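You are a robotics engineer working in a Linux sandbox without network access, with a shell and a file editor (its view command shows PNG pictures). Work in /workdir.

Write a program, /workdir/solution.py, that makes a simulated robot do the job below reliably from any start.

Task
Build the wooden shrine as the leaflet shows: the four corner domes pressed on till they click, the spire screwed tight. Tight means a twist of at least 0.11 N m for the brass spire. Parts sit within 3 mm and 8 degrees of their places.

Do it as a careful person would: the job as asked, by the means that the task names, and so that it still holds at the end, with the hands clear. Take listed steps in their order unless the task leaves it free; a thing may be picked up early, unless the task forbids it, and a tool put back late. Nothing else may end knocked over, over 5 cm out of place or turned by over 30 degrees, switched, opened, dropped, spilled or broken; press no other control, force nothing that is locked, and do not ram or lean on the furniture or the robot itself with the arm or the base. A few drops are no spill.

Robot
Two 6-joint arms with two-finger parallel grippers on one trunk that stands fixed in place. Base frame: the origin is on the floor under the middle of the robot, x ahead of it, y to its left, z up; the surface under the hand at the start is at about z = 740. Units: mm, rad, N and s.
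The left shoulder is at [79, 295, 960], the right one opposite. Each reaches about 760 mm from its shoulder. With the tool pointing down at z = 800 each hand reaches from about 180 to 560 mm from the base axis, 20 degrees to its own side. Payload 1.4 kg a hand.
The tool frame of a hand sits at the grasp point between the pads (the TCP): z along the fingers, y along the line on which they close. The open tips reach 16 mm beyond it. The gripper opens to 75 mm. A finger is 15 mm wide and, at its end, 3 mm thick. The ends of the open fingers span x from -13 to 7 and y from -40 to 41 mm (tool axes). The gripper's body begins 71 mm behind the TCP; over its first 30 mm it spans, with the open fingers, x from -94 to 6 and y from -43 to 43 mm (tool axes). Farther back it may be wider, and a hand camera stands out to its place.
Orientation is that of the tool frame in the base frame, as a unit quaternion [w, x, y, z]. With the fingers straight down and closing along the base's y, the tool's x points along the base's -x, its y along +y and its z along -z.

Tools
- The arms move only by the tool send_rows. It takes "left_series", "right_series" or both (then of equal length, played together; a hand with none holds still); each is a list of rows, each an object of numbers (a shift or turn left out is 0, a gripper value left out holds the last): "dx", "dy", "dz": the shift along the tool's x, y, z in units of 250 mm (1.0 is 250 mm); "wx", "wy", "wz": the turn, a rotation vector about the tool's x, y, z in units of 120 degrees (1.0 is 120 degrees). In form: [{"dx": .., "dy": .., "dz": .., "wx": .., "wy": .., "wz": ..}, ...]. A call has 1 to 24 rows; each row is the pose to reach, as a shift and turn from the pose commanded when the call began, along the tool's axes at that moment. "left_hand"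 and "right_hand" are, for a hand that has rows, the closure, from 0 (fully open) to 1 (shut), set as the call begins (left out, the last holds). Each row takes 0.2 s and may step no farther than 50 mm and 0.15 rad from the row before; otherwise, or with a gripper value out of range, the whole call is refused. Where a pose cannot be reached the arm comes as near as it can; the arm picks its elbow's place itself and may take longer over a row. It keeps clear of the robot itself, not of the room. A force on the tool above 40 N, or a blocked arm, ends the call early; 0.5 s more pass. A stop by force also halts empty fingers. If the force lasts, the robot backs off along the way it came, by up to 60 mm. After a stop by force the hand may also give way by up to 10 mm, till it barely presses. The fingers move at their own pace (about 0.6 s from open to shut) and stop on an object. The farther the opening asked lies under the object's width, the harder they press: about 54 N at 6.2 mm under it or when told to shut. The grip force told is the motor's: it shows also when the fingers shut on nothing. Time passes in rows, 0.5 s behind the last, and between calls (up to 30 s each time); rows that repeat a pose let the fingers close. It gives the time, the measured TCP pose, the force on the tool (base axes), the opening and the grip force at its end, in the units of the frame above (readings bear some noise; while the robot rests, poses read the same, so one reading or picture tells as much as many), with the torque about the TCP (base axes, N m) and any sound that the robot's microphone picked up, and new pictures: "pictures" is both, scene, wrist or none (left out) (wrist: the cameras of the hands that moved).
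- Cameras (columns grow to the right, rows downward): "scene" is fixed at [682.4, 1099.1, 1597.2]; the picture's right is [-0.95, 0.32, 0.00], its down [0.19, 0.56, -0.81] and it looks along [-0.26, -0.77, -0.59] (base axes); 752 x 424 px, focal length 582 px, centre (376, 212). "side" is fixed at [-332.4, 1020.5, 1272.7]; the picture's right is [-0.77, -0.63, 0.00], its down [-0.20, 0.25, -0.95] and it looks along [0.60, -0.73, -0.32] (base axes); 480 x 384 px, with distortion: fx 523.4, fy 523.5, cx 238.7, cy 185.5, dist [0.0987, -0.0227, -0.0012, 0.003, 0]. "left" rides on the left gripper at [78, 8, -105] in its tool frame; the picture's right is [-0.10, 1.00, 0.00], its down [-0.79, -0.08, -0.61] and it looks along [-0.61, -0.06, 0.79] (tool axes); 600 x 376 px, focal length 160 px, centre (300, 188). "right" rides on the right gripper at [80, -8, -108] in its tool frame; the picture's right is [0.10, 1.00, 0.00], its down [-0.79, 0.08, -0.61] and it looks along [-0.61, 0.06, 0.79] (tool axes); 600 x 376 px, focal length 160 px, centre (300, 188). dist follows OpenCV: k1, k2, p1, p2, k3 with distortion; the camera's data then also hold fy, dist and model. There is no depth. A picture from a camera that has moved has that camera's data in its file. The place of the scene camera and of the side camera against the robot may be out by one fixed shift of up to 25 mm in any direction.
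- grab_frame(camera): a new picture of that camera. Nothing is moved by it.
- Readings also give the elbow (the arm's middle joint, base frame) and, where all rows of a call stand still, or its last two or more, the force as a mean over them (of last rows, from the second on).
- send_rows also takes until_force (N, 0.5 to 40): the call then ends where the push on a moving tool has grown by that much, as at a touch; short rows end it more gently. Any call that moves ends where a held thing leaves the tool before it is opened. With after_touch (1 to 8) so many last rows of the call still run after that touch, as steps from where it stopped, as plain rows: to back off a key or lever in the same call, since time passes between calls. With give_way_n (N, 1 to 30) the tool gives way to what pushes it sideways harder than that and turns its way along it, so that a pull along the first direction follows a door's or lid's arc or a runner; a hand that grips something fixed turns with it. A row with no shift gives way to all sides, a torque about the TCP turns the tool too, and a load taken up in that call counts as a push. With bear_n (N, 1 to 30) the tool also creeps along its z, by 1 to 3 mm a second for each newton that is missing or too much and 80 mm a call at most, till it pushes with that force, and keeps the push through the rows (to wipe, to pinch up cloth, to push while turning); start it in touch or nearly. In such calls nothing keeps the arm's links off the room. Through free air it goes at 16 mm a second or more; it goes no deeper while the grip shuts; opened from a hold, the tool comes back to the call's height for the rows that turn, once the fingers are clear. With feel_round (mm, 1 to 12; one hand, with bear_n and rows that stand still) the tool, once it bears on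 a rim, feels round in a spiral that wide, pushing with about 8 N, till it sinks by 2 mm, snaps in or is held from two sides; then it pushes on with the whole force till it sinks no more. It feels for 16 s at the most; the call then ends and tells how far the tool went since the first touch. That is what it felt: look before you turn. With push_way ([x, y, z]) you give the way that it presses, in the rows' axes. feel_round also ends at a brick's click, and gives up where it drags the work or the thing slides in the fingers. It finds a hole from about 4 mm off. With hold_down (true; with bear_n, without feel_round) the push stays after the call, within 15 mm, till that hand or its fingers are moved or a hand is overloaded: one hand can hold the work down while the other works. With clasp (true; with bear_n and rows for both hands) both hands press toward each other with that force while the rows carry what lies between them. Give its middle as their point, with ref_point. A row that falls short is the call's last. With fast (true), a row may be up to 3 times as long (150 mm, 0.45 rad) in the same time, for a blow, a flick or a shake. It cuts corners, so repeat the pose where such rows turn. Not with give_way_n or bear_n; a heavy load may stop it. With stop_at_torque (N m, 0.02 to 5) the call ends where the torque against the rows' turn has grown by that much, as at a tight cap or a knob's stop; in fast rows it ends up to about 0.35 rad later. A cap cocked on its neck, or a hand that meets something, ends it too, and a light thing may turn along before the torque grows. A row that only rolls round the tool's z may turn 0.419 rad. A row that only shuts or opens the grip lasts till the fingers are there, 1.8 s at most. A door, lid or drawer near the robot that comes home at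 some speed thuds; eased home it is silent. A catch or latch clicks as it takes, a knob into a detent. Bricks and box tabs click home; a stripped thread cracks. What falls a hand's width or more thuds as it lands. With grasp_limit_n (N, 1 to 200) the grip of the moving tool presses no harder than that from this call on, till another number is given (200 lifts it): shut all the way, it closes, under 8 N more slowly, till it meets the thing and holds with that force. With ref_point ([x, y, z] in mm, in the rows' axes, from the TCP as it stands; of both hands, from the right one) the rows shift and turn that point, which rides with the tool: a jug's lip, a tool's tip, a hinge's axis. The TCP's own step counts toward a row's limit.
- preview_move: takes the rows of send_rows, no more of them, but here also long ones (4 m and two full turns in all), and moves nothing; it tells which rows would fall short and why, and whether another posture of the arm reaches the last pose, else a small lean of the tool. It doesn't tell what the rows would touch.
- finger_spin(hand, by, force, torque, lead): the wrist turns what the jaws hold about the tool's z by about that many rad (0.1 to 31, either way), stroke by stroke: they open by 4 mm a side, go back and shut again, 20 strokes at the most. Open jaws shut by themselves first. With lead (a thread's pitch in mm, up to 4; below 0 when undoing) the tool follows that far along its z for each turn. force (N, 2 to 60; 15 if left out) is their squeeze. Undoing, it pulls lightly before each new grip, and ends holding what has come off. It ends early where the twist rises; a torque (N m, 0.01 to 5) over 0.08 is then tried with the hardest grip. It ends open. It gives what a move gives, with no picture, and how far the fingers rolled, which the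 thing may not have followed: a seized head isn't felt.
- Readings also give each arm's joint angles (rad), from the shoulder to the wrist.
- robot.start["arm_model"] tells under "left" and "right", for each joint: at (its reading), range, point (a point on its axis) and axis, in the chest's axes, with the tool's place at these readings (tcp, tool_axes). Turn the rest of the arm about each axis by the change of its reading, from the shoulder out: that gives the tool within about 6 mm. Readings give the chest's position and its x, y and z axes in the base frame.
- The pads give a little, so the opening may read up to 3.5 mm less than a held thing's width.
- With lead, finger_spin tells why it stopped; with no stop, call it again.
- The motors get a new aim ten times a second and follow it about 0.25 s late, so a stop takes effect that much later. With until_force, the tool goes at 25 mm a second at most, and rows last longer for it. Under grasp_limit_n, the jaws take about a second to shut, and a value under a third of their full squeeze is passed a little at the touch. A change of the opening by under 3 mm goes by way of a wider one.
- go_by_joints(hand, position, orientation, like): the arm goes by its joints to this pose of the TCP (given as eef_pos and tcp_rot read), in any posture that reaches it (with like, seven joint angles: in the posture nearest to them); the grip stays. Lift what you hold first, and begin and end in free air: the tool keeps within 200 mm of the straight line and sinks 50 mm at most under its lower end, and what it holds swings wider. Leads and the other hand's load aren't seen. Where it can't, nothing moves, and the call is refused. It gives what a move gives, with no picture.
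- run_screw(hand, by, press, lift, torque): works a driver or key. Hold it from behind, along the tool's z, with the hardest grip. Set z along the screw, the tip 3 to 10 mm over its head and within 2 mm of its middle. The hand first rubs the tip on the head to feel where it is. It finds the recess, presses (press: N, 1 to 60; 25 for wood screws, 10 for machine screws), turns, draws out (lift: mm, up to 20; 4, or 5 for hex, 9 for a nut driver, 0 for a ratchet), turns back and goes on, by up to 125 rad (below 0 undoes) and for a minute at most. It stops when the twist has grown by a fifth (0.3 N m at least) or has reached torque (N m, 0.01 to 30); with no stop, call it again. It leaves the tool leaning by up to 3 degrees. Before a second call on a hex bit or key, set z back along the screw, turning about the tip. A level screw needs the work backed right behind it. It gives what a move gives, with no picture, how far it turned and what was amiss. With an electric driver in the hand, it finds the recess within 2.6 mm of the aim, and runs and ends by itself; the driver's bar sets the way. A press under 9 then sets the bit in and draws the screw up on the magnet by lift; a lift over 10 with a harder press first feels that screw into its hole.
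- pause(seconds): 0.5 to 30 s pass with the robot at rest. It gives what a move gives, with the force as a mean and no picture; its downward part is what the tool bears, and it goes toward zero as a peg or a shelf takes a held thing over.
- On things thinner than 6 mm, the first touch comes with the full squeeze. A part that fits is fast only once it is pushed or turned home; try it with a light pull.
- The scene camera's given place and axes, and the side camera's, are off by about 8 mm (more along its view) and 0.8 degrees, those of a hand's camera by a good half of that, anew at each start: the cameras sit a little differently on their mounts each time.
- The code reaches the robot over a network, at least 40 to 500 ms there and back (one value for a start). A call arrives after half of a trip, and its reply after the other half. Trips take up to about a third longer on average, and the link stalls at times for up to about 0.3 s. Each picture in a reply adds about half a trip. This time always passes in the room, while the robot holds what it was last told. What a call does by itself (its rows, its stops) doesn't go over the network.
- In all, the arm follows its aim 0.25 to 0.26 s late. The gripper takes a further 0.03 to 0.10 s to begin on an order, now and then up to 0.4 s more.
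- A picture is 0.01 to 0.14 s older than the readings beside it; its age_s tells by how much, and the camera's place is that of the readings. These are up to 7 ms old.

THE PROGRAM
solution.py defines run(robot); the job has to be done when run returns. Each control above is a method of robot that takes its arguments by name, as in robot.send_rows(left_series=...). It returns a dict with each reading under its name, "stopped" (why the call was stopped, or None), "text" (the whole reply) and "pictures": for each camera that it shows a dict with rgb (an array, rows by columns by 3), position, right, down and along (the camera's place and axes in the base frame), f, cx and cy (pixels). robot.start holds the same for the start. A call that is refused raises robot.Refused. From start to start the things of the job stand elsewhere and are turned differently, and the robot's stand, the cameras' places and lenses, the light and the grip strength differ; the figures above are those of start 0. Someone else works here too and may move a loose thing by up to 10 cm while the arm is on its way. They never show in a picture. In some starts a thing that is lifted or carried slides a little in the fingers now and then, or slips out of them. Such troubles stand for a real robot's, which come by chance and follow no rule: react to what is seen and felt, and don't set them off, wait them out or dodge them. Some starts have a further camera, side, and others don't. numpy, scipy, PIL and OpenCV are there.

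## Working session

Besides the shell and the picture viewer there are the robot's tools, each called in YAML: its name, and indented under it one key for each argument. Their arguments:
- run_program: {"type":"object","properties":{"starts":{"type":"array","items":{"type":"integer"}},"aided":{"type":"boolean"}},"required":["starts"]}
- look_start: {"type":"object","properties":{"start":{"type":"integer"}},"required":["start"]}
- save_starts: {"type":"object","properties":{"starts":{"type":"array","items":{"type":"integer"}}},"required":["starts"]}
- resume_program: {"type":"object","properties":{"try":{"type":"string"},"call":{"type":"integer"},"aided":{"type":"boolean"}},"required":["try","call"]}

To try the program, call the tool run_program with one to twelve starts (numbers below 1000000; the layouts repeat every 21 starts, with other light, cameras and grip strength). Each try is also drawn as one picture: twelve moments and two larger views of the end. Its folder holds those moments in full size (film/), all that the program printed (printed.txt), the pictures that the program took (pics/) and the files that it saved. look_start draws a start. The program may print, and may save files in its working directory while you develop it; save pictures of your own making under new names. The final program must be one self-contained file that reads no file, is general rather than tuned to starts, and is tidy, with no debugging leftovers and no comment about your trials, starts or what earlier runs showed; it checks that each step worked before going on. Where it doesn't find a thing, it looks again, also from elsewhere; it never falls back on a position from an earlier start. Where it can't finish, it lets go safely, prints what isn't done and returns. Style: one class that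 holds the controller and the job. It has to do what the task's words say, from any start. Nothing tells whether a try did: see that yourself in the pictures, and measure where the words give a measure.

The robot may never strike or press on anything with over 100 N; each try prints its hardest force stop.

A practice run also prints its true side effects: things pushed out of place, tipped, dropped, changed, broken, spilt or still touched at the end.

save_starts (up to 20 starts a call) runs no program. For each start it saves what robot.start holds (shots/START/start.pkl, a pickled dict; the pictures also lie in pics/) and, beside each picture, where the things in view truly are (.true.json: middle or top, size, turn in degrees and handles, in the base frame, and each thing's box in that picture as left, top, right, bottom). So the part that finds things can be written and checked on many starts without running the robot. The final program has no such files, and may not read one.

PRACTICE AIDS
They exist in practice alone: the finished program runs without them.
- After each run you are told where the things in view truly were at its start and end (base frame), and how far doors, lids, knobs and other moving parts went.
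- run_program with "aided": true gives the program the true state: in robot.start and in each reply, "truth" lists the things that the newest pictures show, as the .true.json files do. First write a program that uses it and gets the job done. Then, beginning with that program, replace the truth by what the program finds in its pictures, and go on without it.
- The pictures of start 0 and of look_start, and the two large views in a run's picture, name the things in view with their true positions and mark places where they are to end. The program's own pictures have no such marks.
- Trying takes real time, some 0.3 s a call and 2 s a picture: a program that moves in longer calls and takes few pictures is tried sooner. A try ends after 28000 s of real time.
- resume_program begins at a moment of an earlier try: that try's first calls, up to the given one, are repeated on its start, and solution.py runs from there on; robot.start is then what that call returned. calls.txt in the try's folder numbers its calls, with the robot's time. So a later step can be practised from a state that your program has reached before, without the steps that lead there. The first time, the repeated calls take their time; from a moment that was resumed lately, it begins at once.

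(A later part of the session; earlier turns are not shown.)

```bash
cd /workdir/dev; cat src/b_parts.py; cat runner.py; cat dbg.py; cat build.py
```

```text
# The kit.

TABLE = 740
BOARD_HALF, BOARD_HEIGHT = np.array([160, 400]), 9
TABLE_REACH = np.array([[-220, -605], [420, 590]])
ROOM = corners(box(GROUND, -60, 0, 450, 900, 230, 280) + box(GROUND, -60, 900, 900, 50, 0, -660))
UNSEEN_ROOM = corners(box(GROUND, 0, 2000, 900, 50, 0, -610) + box(GROUND, 0, 1030, 100, 900, 760))
BENCH = corners(box(GROUND, 808, 882, 138, 490) + box(GROUND, 890, 1700, 45, 45))
ROUND = 24


def clearance(bodies, blocks, limit):
    """The room left around an arm in each of some postures. The robot keeps its jaws well off its own bench."""
    return np.minimum(gaps(bodies, blocks, limit), gaps(bodies[:, [2, 7, 9]], BENCH, limit + 28) - 28)


def kind(name, material, body, blocks, symmetry=1, pinches=(), rests=()):
    """A sort of part. A pinch is (point, widths along x and y, cost); a rest is a way that can point down."""
    grasps = []
    for point, widths, cost in pinches:
        for step, lean in product(range(0, ROUND, 1 if symmetry == ROUND else 6), range(-180, 180, 10)):
            width = widths[step % 12 != 6]
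            if width:
                hold = pose(point, Z * step * 15 * DEG) @ about(Y, -lean * DEG) @ DOWN @ pose(-PAD)
                spots = moved(inverse(hold), corners(blocks)) - EYE
                unseen = 12 * max((spots[..., 0] / spots[..., 2].clip(1)).max() - 0.05, 0) + 3 * ramp(norm(spots).min(), 85, 50)
                least = step % (ROUND // symmetry)
                family = (*moved(about(Z, (least - step) * 15 * DEG), point).round().astype(int), least, lean)
                grasps.append((hold, width, cost + min(unseen, 6) * (body.radius < 100), family))
    if grasps and symmetry < ROUND:
        hands = {width: corners(PALM + fingers(width + 4)) for width in {grasp[1] for grasp in grasps}}
        room = gaps(np.array([moved(hold, hands[width]) for hold, width, _, _ in grasps]), corners(blocks), 2)
        grasps = [grasp for grasp, gap in zip(grasps, room) if gap > 1]
    holds, widths, costs, families = zip(*grasps) if grasps else ((), (), (), ())
    poses, feet = [], body.points if rests else corners(blocks)
    for down in (-Z, *rests):
        rest = pose(spin=Rotation.align_vectors([-Z], [down])[0].as_rotvec())
        poses.append(pose(-np.r_[moved(rest, body.middle)[:2], moved(rest, feet)[..., 2].min()]) @ rest)
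    return record(name=name, material=material, shape=body, blocks=corners(blocks), symmetry=symmetry, rests=poses,
                  holds=np.array(holds), widths=np.array(widths), costs=np.array(costs, float),
                  families=np.unique(families, axis=0, return_inverse=True)[1].ravel())


def by_family(sort, costs):
    """The least cost in each family of holds, which are the same but for the part's symmetry."""
    order = np.argsort(sort.families)
    return np.minimum.reduceat(costs[..., order], np.unique(sort.families[order], return_index=True)[1], -1)


def turned_kind(name, profile, pinches, rests, holes=()):
    radius = max(r for _, r in profile)
    blocks = tapered((0, radius), (pinches[0] + 6, radius), profile[-1])
    return kind(name, BRASS, shape(lathe(BRASS, *profile), holes, 2), blocks, ROUND,
                [(Z * height, (2 * radius, 2 * radius), 4 * rank) for rank, height in enumerate(pinches)], rests)


def edge_pinches(width, height):
    """The pinches across a plate that has fallen flat."""
    return [((x, 0, height), (0, width), 5) for x in (6, -6)]


def plate_kind(name, half, height, spots):
    slabs = box(LIGHT, 0, height, 3, half)
    pinches = [((0, y, z), (6, 0), cost) for y, z, cost in spots] + edge_pinches(2 * half, height - 12) * (half < 36)
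    return kind(name, LIGHT, shape(slabs), slabs, 2, pinches, [X])


def tier_kind(name, a, b):
    body = shape(box(DARK, 0, 12, a - 1.4, b - 1.4) + box(DARK, 12, 13, a, b)
                 + loft(DARK, rect(13, a, b), rect(20, a - 6.2, b - 8.3)), [rect(20, 6.4, 6.4)], 2)
    pinches = [(Z * 12, (2 * a, 2 * b * (b < 33)), 0)] + [((0, y, 12), (2 * a, 0), 1) for y in (b / 2, -b / 2)]
    return kind(name, DARK, body, box(DARK, 0, 20, a, b), 2, pinches, [Z, Y - 0.11 * Z])


POSTS = [(63, 58), (63, -58), (-31, 58), (-31, -58)]
RACKS = box(LIGHT, 9, 22, 13, 100, -30, -245.5) + box(LIGHT, 9, 22, 13, 112, 45, -245.5) \
    + box(LIGHT, 9, 25, 16, 96, 125, -295.5)
BOARD_SLABS = RACKS + box(GROUND, 0, BOARD_HEIGHT, *BOARD_HALF)
SHEET = loft(PAPER, rect(0, 1, 210), rect(262, 1, 210, 152))
ROOF_SLABS = box(LIGHT, 0, 12, 67, 78) + box(DARK, 12, 70, 6, 6)

BOARD = kind('board', LIGHT, shape(RACKS, spacing=4), BOARD_SLABS)
LEAFLET = kind('leaflet', PAPER, shape(SHEET, spacing=8), SHEET + box(PAPER, 0, 40, 80, 200, 110))
PLINTH = kind(
    'plinth', DARK,
    shape(box(DARK, 13, 34, 83.8, 81.8) + box(DARK, 9, 13, 88.6, 86.6),
          [rect(34, 6.7, 6.7, *post) for post in POSTS] + [rect(34, 3.3, 45.4, 63), rect(34, 20.5, 25.5, 18)]
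          + [ring for y in (58, -58) for ring in (rect(34, 33.4, 3.3, 16, y), circle(34, 9.5, -66, y))], 3.5),
    box(DARK, 0, 13, 89, 87) + box(DARK, 13, 26, 84, 82) + box(DARK, 26, 34, 40, 82, -44) + box(DARK, 26, 34, 22, 82, 62)
    + box(DARK, 26, 34, 22, 28, 18, 53.7) + box(DARK, 26, 34, 22, 28, 18, -53.7),
    1, [((18, y, 35.5), (0, 56), 0) for y in (53.7, -53.7)] + [((61.5, 0, 35.5), (45, 0), 0)])
ROOF = kind(
    'roof', LIGHT,
    shape(ROOF_SLABS + lathe(BRASS, (70, 2.5), (84, 2.5)),
          [circle(12, 4.5, x - 16, y) for x, y in POSTS] + [rect(12, 2.75, 29.4, -54)], 3),
    ROOF_SLABS + box(BRASS, 70, 84, 3, 3), 1, [(Z * 42, (12, 12), 0), (Z * 58, (12, 12), 0.2)])
PILLAR = kind(
    'pillar', DARK,
    shape(box(DARK, 0, 12, 6.3, 6.3) + box(DARK, 12, 35, 11, 11) + box(DARK, 117.3, 127.3, 11, 11)
          + lathe(DARK, (35, 8.5), (41.5, 7.1), (48, 8.9), (101, 6.8), (104, 8.8), (108.6, 6.9), (117.3, 10.2))
          + lathe(BRASS, (127.3, 4), (148, 4))),
    box(DARK, 0, 127, 11, 11) + box(BRASS, 127, 148, 4, 4), 4,
    [(Z * 124.5, (22, 22), 0), (Z * 85, (15, 15), 3), (Z * 24, (22, 22), 3)], [X])
SEAT = kind(
    'seat', RED,
    shape(box(BRASS, 0, 18.2, 20, 25) + loft(RED, rect(18.2, 18, 23), rect(23, 18, 23), rect(26, 14, 19))),
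    box(RED, 0, 26, 20, 25), 2, [(Z * 18, (40, 50), 0)], [X, Y, Z])
CREST = kind(
    'crest', BRASS,
    shape(loft(BRASS, *[rect(z, 2.5, half) for z, half in ((0, 29), (13, 29), (24, 22), (32, 12), (35, 2))])),
    box(BRASS, 0, 35, 2.5, 29), 1,
    [(Z * 22, (5, 0), 0), ((0, 13, 19.5), (5, 0), 1), ((0, -13, 19.5), (5, 0), 1)] + edge_pinches(58, 17), [X, -X])
SCREEN = plate_kind('back screen', 45, 112, [(y, z, abs(y) / 100) for y in (0, 32, -32) for z in (98, 82)])
RAILING = plate_kind('railing', 33, 48, [(0, 39, 0), (22, 39, 0.5), (-22, 39, 0.5)])
PLATES = SCREEN, RAILING, CREST
LAMP = turned_kind('lamp', [(0, 9), (8.2, 9), (11, 3.9), (17.2, 5.3), (23.6, 3.9), (28.2, 10.4), (36.5, 10.5)],
                   [30, 5], [X - 0.04 * Z, Z])
DOME = turned_kind('dome', [(0, 10.8), (6, 10.8), (10.8, 11.7), (16.5, 10.4), (23, 2.5), (26, 2.9), (30.7, 0.3)],
                   [12], [X - 0.08 * Z, X + 0.23 * Z, X + 0.68 * Z], [circle(0, 5.8)])
SPIRE = turned_kind('spire', [(0, 12), (2, 12), (5, 8), (9.8, 12.8), (19, 13), (26, 6.8), (27, 8.5), (31.5, 3.7),
                              (42, 0.5)], [13], [X - 0.06 * Z, X + 0.52 * Z])
TIERS = [tier_kind('large tier', 28.5, 40), tier_kind('middle tier', 23, 32), tier_kind('small tier', 17.5, 24)]

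# The leaflet's steps: part, what it goes on, its place there, how deep it goes in, and its slot in the racks.
STEPS = (
    [(SEAT, PLINTH, pose((18, 0, 28)), 6, None), (SCREEN, PLINTH, pose((63, 0, 24)), 10, (45, -300, 12))]
    + [(RAILING, PLINTH, pose((16, y, 24), Z * np.pi / 2), 10, (-30, slot, 12)) for y, slot in ((58, -191), (-58, -299))]
    + [(LAMP, PLINTH, pose((-66, y, 27)), 7, None) for y in (58, -58)]
    + [(PILLAR, PLINTH, pose((x, y, 22)), 12, (125, -217 - 52 * i, 13)) for i, (x, y) in enumerate(POSTS)]
    + [(ROOF, PLINTH, pose((16, 0, 149)), 21, None)]
    + [(DOME, ROOF, pose((x - 16, y, 12)), 9, None) for x, y in POSTS]
    + [(tier, ROOF, pose(Z * z), 70 - z, None) for tier, z in zip(TIERS, (12, 32, 52))]
    + [(SPIRE, ROOF, pose(Z * 75), 9, None), (CREST, ROOF, pose((-54, 0, 4)), 8, (45, -175, 14))])
STOCKED_RACKS = kind('board', LIGHT, shape(
    RACKS + [(material, *np.split(hull + slot, 2)) for sort, _, _, _, slot in STEPS if slot
             for material, hull in zip(sort.shape.materials, sort.shape.hulls)], spacing=6), BOARD_SLABS)
import sys; sys.path.insert(0,'/workdir/dev')
from dbg import go
def run(robot):go(robot,cap=300,total=2800)
import os;os.environ['OPENBLAS_NUM_THREADS']='1'
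import sys,time,pickle,io,traceback
import shrine
from shrine import *
from rec import *
Record=SimpleNamespace
cv2.setNumThreads(1)
np.set_printoptions(precision=1,suppress=True,linewidth=190)
KINDS={k:v for k,v in vars(shrine).items() if isinstance(v,Record) and hasattr(v,'holds')}
KINDS.update({f'T{i}':t for i,t in enumerate(TIERS)})
CONST={**KINDS,**{k+'.s':v.shape for k,v in KINDS.items()}}
IDS={id(v):k for k,v in CONST.items()}
class P(pickle.Pickler):
    def persistent_id(s,o):return IDS.get(id(o))
class U(pickle.Unpickler):
    def persistent_load(s,k):return CONST[k]
def pdesc(T):return f"{T[:3,3]} y{np.degrees(np.arctan2(T[1,0],T[0,0])):.0f} t{np.degrees(np.arccos(np.clip(T[2,2],-1,1))):.1f}"
def short(a):
    if isinstance(a,Record):
        if hasattr(a,'score'):return f"<{a.score:.2f} {a.size:.0f} {pdesc(a.place) if getattr(a,'place',None) is not None else ''}{' loose'*getattr(a,'loose',0)}>"
        if hasattr(a,'hold'):return f"<{a.arm.name} w{a.width:.0f} c{a.cost:.1f} last={bool(a.step)} {pdesc(a.goal)} lean{np.degrees(np.arccos(-.99999*(a.goal@a.hold)[2,2])):.0f}>"
        if hasattr(a,'tips'):return f'{a.arm.name} {pdesc(a.tool)} F{a.force} {a.tips[0]} {a.tips[-1]} {pdesc(a.places[-1])}'
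        if hasattr(a,'sits'):return f'above {a.above:.1f} {a.sits}'
        if hasattr(a,'place'):return pdesc(a.place)
        if hasattr(a,'rgb'):return f"v{a.n}"
        return getattr(a,'name',None) or a.kind.name+str((a.index-120)//6-3 if hasattr(a,'index') else '')
    if isinstance(a,np.ndarray):return pdesc(a) if a.shape==(4,4) else str(a)
    if isinstance(a,(list,tuple)):return '['+' '.join(map(short,a))+']'
    if isinstance(a,float):return f'{a:.2f}'
    return str(a)
class Debug(ShrineBuilder):
    def __init__(s,robot,out='out.txt',save=True):
        s.out=open(out,'w') if isinstance(out,str) else out;s.save=save;s.base=0;s.depth=0;s.notes=[]
        s.vf=open('views.pkl','wb') if save else None
        with suppress(KeyError):super().__init__(robot)
    def say(s,*a):print(s.robot.n+s.base,*[short(x) for x in a],file=s.out,flush=True)
    def state(s,views=False):
        d={k:v for k,v in vars(s).items() if k not in('robot','out','vf','save','base')}
        if not views:d['views']=[]
        return d
    def checkpoint(s,tag):
        s.say('==',tag,f'cpu {time.process_time():.0f} clock',s.robot.last['clock'])
        if s.save:P(open(f'cp{s.robot.n+s.base}.pkl','wb')).dump(s.state())
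    def restore(s,run,n):
        vars(s).update(U(open(f'/workdir/runs/{run}/cp{n}.pkl','rb')).load());s.base=n
        vars(s).setdefault('snaps',getattr(s,'clicks',0));vars(s).setdefault('pops',0);s.snags=[]
        for t in s.things:vars(t).setdefault('haunts',[])
        for a in s.arms:vars(a).setdefault('leg',None);vars(a).setdefault('engaged',False)
        for st,S in zip(s.steps,STEPS):vars(st).setdefault('turned',0);vars(st).setdefault('searches',0);st.goal=S[2];st.depth=S[3]
    def snap(s,arm):
        s.flush_view();v=super().snap(arm);v.n=s.robot.n+s.base;s.__class__.cur=v;return v
    cur=None
    def flush_view(s):
        v=s.cur;s.__class__.cur=None
        if v is not None and s.vf:
            cam=s.camera(v.arm,v.angles)[0]
            P(s.vf).dump(dict(n=v.n,i=v.n-s.base,arm=v.arm.name,camera=cam,tool=s.chain(v.arm,v.angles)[0],hand=v.hands[0][2],hand2=(v.hands[1][2],s.chain(*v.hands[1][:2])[0]),held=next(((a.name,a.held.index) for a in s.arms if a.held),None),ground=v.arm.ground,bodies={t.index:(t.kind.shape,s.place(t)) for t in s.known()}));s.vf.flush()
    def send(s,*a,**k):
        s.flush_view();super().send(*a,**k)
        if hasattr(s,'tq') and len(a)>2:s.tq.append('|')
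    def turn_spire(s,*a):
        r=super().turn_spire(*a);s.tq.append('%.0f'%(100*r)+'P'*('pop' in s.robot.last['text']));return r
    def read(s,reply):
        super().read(reply)
        for l in reply['text'].splitlines():
            if l.startswith('heard'):s.say(l)
    def persist(s,task,*a,**k):
        name=task.__name__
        if name in s.stop_at or name=='do_step' and s.steps.index(a[0]) in s.stop_at:s.checkpoint('stop');raise TimeoutError('stop')
        if name in('do_step','slide_plinth','review','reseat'):
            s.robot.limit=min(s.total,s.robot.last['clock']+s.cap+250*(name=='do_step' and a[0].kind in(SPIRE,LAMP)))
            s.checkpoint({'slide_plinth':'surveyed','do_step':'step'}.get(name,name)+(f' {s.steps.index(a[0])} {a[0].kind.name}' if name in('do_step','reseat') else ''))
        if name=='park':s.robot.limit=s.robot.last['clock']+100
        return super().persist(task,*a,**k)
    stop_at=();cap=260;total=2600
    def track(s,view,thing,*a,**k):
        rel=lambda:inverse(s.camera(view.arm,view.angles)[0])@s.place(thing)@pose(thing.kind.shape.middle)
        s.refresh(view);A=rel();r=super().track(view,thing,*a,**k);d=twist(inverse(A)@rel())
        t=f"{thing.kind.name[:4]}:{r or 0:.2f}/{norm(d[:3]):.1f}/{norm(d[3:])/DEG:.1f}"
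        if s.depth:s.notes.append(t)
        else:s.say('track',view,t)
        return r
    def stir(s,arm,tool):
        s.ref=tool;step=arm.leg.step;s.path.clear();s.path.append('%.1f,%.1f,%.1f'%tuple(s.place(arm.held)[:3,3]-(tool@arm.held.local)[:3,3]))
        try:r=super().stir(arm,tool)
        finally:del s.ref
        s.say('stir',step.kind.name,r,*s.path);s.path.clear();return r
    path=[]
    def guide(s,arm,tools,point,force):
        r=super().guide(arm,tools,point,force)
        if hasattr(s,'ref'):s.path.append('~'*(len(tools)==7)+'%.1f,%.1f,%.1f'%tuple(moved(s.tool(arm),point)-moved(s.ref,point)))
        return r
    def screw(s,step):
        s.tq=[]
        try:return super().screw(step)
        finally:s.say('screw',step.turned,*s.tq);del s.tq
    def misfit(s,*a):
        r=super().misfit(*a)
        if norm(s.place(a[0])[:3,3]-(s.place(a[1].base)@r.goal)[:3,3])<35 and short(r)!=getattr(s,'lm',0):s.lm=short(r);s.say(r)
        return r
    def look(s,arm,*t):
        s.depth=1;s.notes=[]
        try:return super().look(arm,*t)
        finally:s.depth=0;s.say('look',arm.name[0],*s.notes)
def spy(name,args=()):
    def f(s,*a,**k):
        r=getattr(ShrineBuilder,name)(s,*a,**k)
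        s.say(name,*[a[i] for i in args if i<len(a)],'->',r);return r
    f.__name__=name
    if hasattr(ShrineBuilder,name):setattr(Debug,name,f)
for n,a in dict(identify=(0,1,2),register=(0,1),plan=(0,),take=(0,),follow=(1,),plan_strokes=(),plan_rake=(0,),choose_site=(),lay_aside=(0,)).items():spy(n,a)
shrine.print=lambda *a:None
def go(robot,resume=None,stop_at=(),cap=260,total=2600,then=None):
    b=Debug(Recorder(robot));b.robot.limit=620;Debug.stop_at=stop_at;Debug.cap=cap;Debug.total=total
    shrine.print=lambda m:b.say('RAISED' if m.startswith('Setback') else 'FAIL' if m.startswith('Not') else 'OK',m.replace('Setback: ',''))
    try:
        if resume:b.restore(*resume);b.robot.limit=1e9;Debug.survey=lambda s:True
        if any(s.done for s in b.steps):Debug.choose_site=lambda s,h:s.plinth.local
        if then:then(b)
        else:b.build();b.finish()
    except (RuntimeError,TimeoutError) as e:print(e);b.say('FAIL',e)
    except Exception:b.say(traceback.format_exc());print(traceback.format_exc()[-300:])
    b.flush_view();b.checkpoint('end')
    print(sum(s.done for s in b.steps),b.snaps-b.pops,round(time.process_time()))
import glob,sys
src=''.join(open(f).read() for f in sorted(glob.glob('/workdir/dev/src/*.py')))
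open('/workdir/dev/shrine.py','w').write(src)
if len(sys.argv)>1:open('/workdir/solution.py','w').write(src)
```

```bash
cd /workdir/dev; cat lg.py tr.py sm.py; python3 lg.py 91 575 640 | cut -c1-220 | head -70
```

```text
"""lg.py RUN a b: compact log"""
import sys,re,glob
r=sys.argv[1];run=r if '_' in r else sorted(glob.glob(f'/workdir/runs/*_start{r}'))[-1].split('/')[-1]
a,b=(int(sys.argv[2]),int(sys.argv[3])) if len(sys.argv)>3 else (0,1e9)
full='f' in sys.argv
out=[]
for l in open(f'/workdir/runs/{run}/out.txt'):
    l=l.rstrip()
    m=re.match(r'(\d+) (\S+)',l)
    if m and not a<=int(m[1])<=b:continue
    if not full:
        if m and m[2] in('take','follow','recover','track') and 'RAISED' not in l or 'do_step -> None' in l:continue
        l=re.sub(r' boar:\S+','',l)
        l=re.sub(r'(\w\w)\w*:0?\.?(\d\d|1\.00)/',r'\1\2/',l).replace('look ','')
    if m and m[2]=='press' and out and ' press ' in out[-1]:out[-1]+=' '+l.split('-> ')[-1];continue
    out.append(l[:200])
print('\n'.join(out))
"""tr.py RUN a b [name]: aims and readings per call"""
from sv import *
def rd(r,n):return pose(r[n+'_eef_pos'],Rotation.from_quat(np.roll(r[n+'_tcp_rot'],-1)).as_rotvec())
def trace(run):
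    L=load(rundir(run));aim={n:rd(L[0][1],n) for n in('left','right')}
    for i,(a,r) in enumerate(L):
        if "position" in a:aim[a["hand"]]=pose(a["position"],Rotation.from_quat(np.roll(a["orientation"],-1)).as_rotvec())
        for n in aim:
            if n+'_series' in a:
                v=np.array([a[n+'_series'][-1].get(k,0) for k in ROW_KEYS])*ROW_UNITS
                aim[n]=rd(r,n) if r['stopped'] else aim[n]@pose(v[:3],v[3:])
                yield i,n,a,r,aim[n],rd(r,n)
if __name__=='__main__':
  for i,n,a,r,A,R in trace(sys.argv[1]):
    if int(sys.argv[2])<=i<=int(sys.argv[3]):
        S=inverse(pose((60,300 if n=='left' else -300,960)));qa,q=joint_angles(S@A),joint_angles(S@R)
        t=[t for t in r.get('truth') or [] if len(sys.argv)>4 and sys.argv[4] in t['name']]
        t=min(t,key=lambda t:norm(t['centre']-R[:3,3])) if t else None
        print(i,len(a[n+'_series']),R[:3,3],A[:3,3]-R[:3,3],'lag',(qa-q)/DEG,'F',np.array(r[n+'_contact_force']),f'room {joint_room(qa):.2f}' if joint_room(qa)<.1 else '',*([np.r_[t['centre'],t['tilt']]] if t else []))
"""sm.py NNN [starts]: summary of a batch"""
import sys,re,glob
for d in sorted(glob.glob(f'/workdir/runs/{sys.argv[1]}_*'),key=lambda d:int(d.split('start')[-1])):
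    if len(sys.argv)>2 and d.split('start')[-1] not in sys.argv[2:]:continue
    o=[];last=None
    for l in open(d+'/out.txt'):
        w=l.split()
        if len(w)<2:continue
        if w[1]=='stir':o.append(w[2][:2]+str(l.count('~'))+('!' if 'False' in l else ''))
        elif 'RAISED' in l and w[1]=='RAISED' or w[1] in('FAIL',) or 'Error' in l:
            m=l.split('RAISED')[-1].strip().replace('the ','')[:60]
            if m!=last:o.append(f'[{w[0]} {m}]')
            last=m
        elif w[1]=='==':
            last=None
            if w[2] in('surveyed','end'):o.append('T'+w[-1][:-3])
        elif w[1]=='heard:':o.append(''.join(x[0].upper() for x in w[2:]))
        elif w[1] in('plan_rake','OK'):o.append(w[1])
        elif w[1]=='screw':o.append('screw'+w[2])
        elif w[1]=='plan' and 'last=False' in l:o.append('+')
    print(d.split('start')[-1]+':',*o)
575 r pl74/0.4/0.2 ro59/0.4/0.1 pi56/0.3/0.2
577 l pl66/0.7/0.0 ro57/0.1/0.0 pi61/0.2/0.1
578 r pl73/0.3/0.1 ro65/0.2/0.0 pi62/0.3/0.2
580 stir pillar True 1.3,-1.3,17.0 -0.5,-0.0,8.1 -0.0,-0.6,-0.8
581 l pl67/0.3/0.0 ro57/0.1/0.0 pi61/0.3/0.3
582 r pl72/0.6/0.1 ro64/0.2/0.0 pi56/0.3/0.2
582 above -0.5 True
585 above -0.4 True
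586 l pl66/0.2/0.0 ro58/0.1/0.0 pi63/0.8/0.3
587 r pl64/1.3/0.2 ro56/0.1/0.0 pi59/0.9/0.7
587 above -0.3 True
587 == review cpu 169 clock 1061.70
590 l pl60/0.5/0.2 ro63/0.5/0.1 se90/1.2/0.5 ba78/4.4/4.5 ra65/0.3/0.6 ra61/0.9/0.1 la98/0.3/0.2 la64/0.9/0.3 pi69/0.4/0.2 pi66/0.3/0.2 pi55/0.9/0.6 pi70/0.3/0.2
593 r pl70/0.9/0.1 ro54/0.2/0.0 se83/0.7/0.3 ba78/0.9/0.7 ra57/3.5/1.1 ra71/0.4/0.2 la71/1.1/0.5 la89/0.1/0.1 pi68/0.3/0.1 pi67/0.1/0.1 pi58/0.1/0.3 pi50/0.5/0.2
593 above 1.7 True
593 above -0.6 False
593 above -3.2 False
593 above -0.8 True
593 above 0.9 True
593 above 0.5 True
593 above -0.5 True
593 above -0.1 True
593 above -0.7 True
593 above -0.3 True
593 == step 1 back screen cpu 171 clock 1075.80
593 above -0.6 False
593 plan back screen1 -> <right w6 c6.9 last=True [63. -0. 24.] y-0 t0.0 lean30>
595 r pl60/0.2/0.1 ro38/0.0/0.0 ba50/2.2/1.3
596 r pl59/0.2/0.1 ro37/0.0/0.0
600 r pl57/0.9/0.3 ro27/0.0/0.0
604 above 0.0 True
604 == step 2 railing cpu 172 clock 1089.90
604 above -3.2 False
604 plan railing2 -> None
604 RAISED the railing is out of reach.
607 l pl54/1.7/0.1 ro80/0.2/0.1
610 r pl57/1.0/0.2 ro48/0.3/0.0
610 plan railing2 -> None
610 RAISED the railing is out of reach.
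613 l pl47/0.2/0.0 ro78/0.1/0.0
616 r pl60/0.3/0.1 ro48/0.2/0.0
616 plan railing2 -> None
616 RAISED the railing is out of reach.
619 l pl50/0.4/0.1 ro79/0.2/0.0
622 r pl60/0.2/0.1 ro53/0.1/0.0
622 plan railing2 -> None
622 RAISED the railing is out of reach.
625 l pl49/0.3/0.0 ro80/0.2/0.0
628 r pl61/0.2/0.0 ro50/0.1/0.0
628 plan railing2 -> None
628 RAISED the railing is out of reach.
631 l pl51/0.6/0.1 ro79/0.1/0.0
634 r pl58/0.4/0.1 ro47/0.3/0.0
634 plan railing2 -> None
634 RAISED the railing is out of reach.
637 l pl49/0.3/0.0 ro79/0.1/0.0
640 r pl61/0.1/0.0 ro52/0.1/0.0
640 plan railing2 -> None
640 RAISED the railing is out of reach.
```

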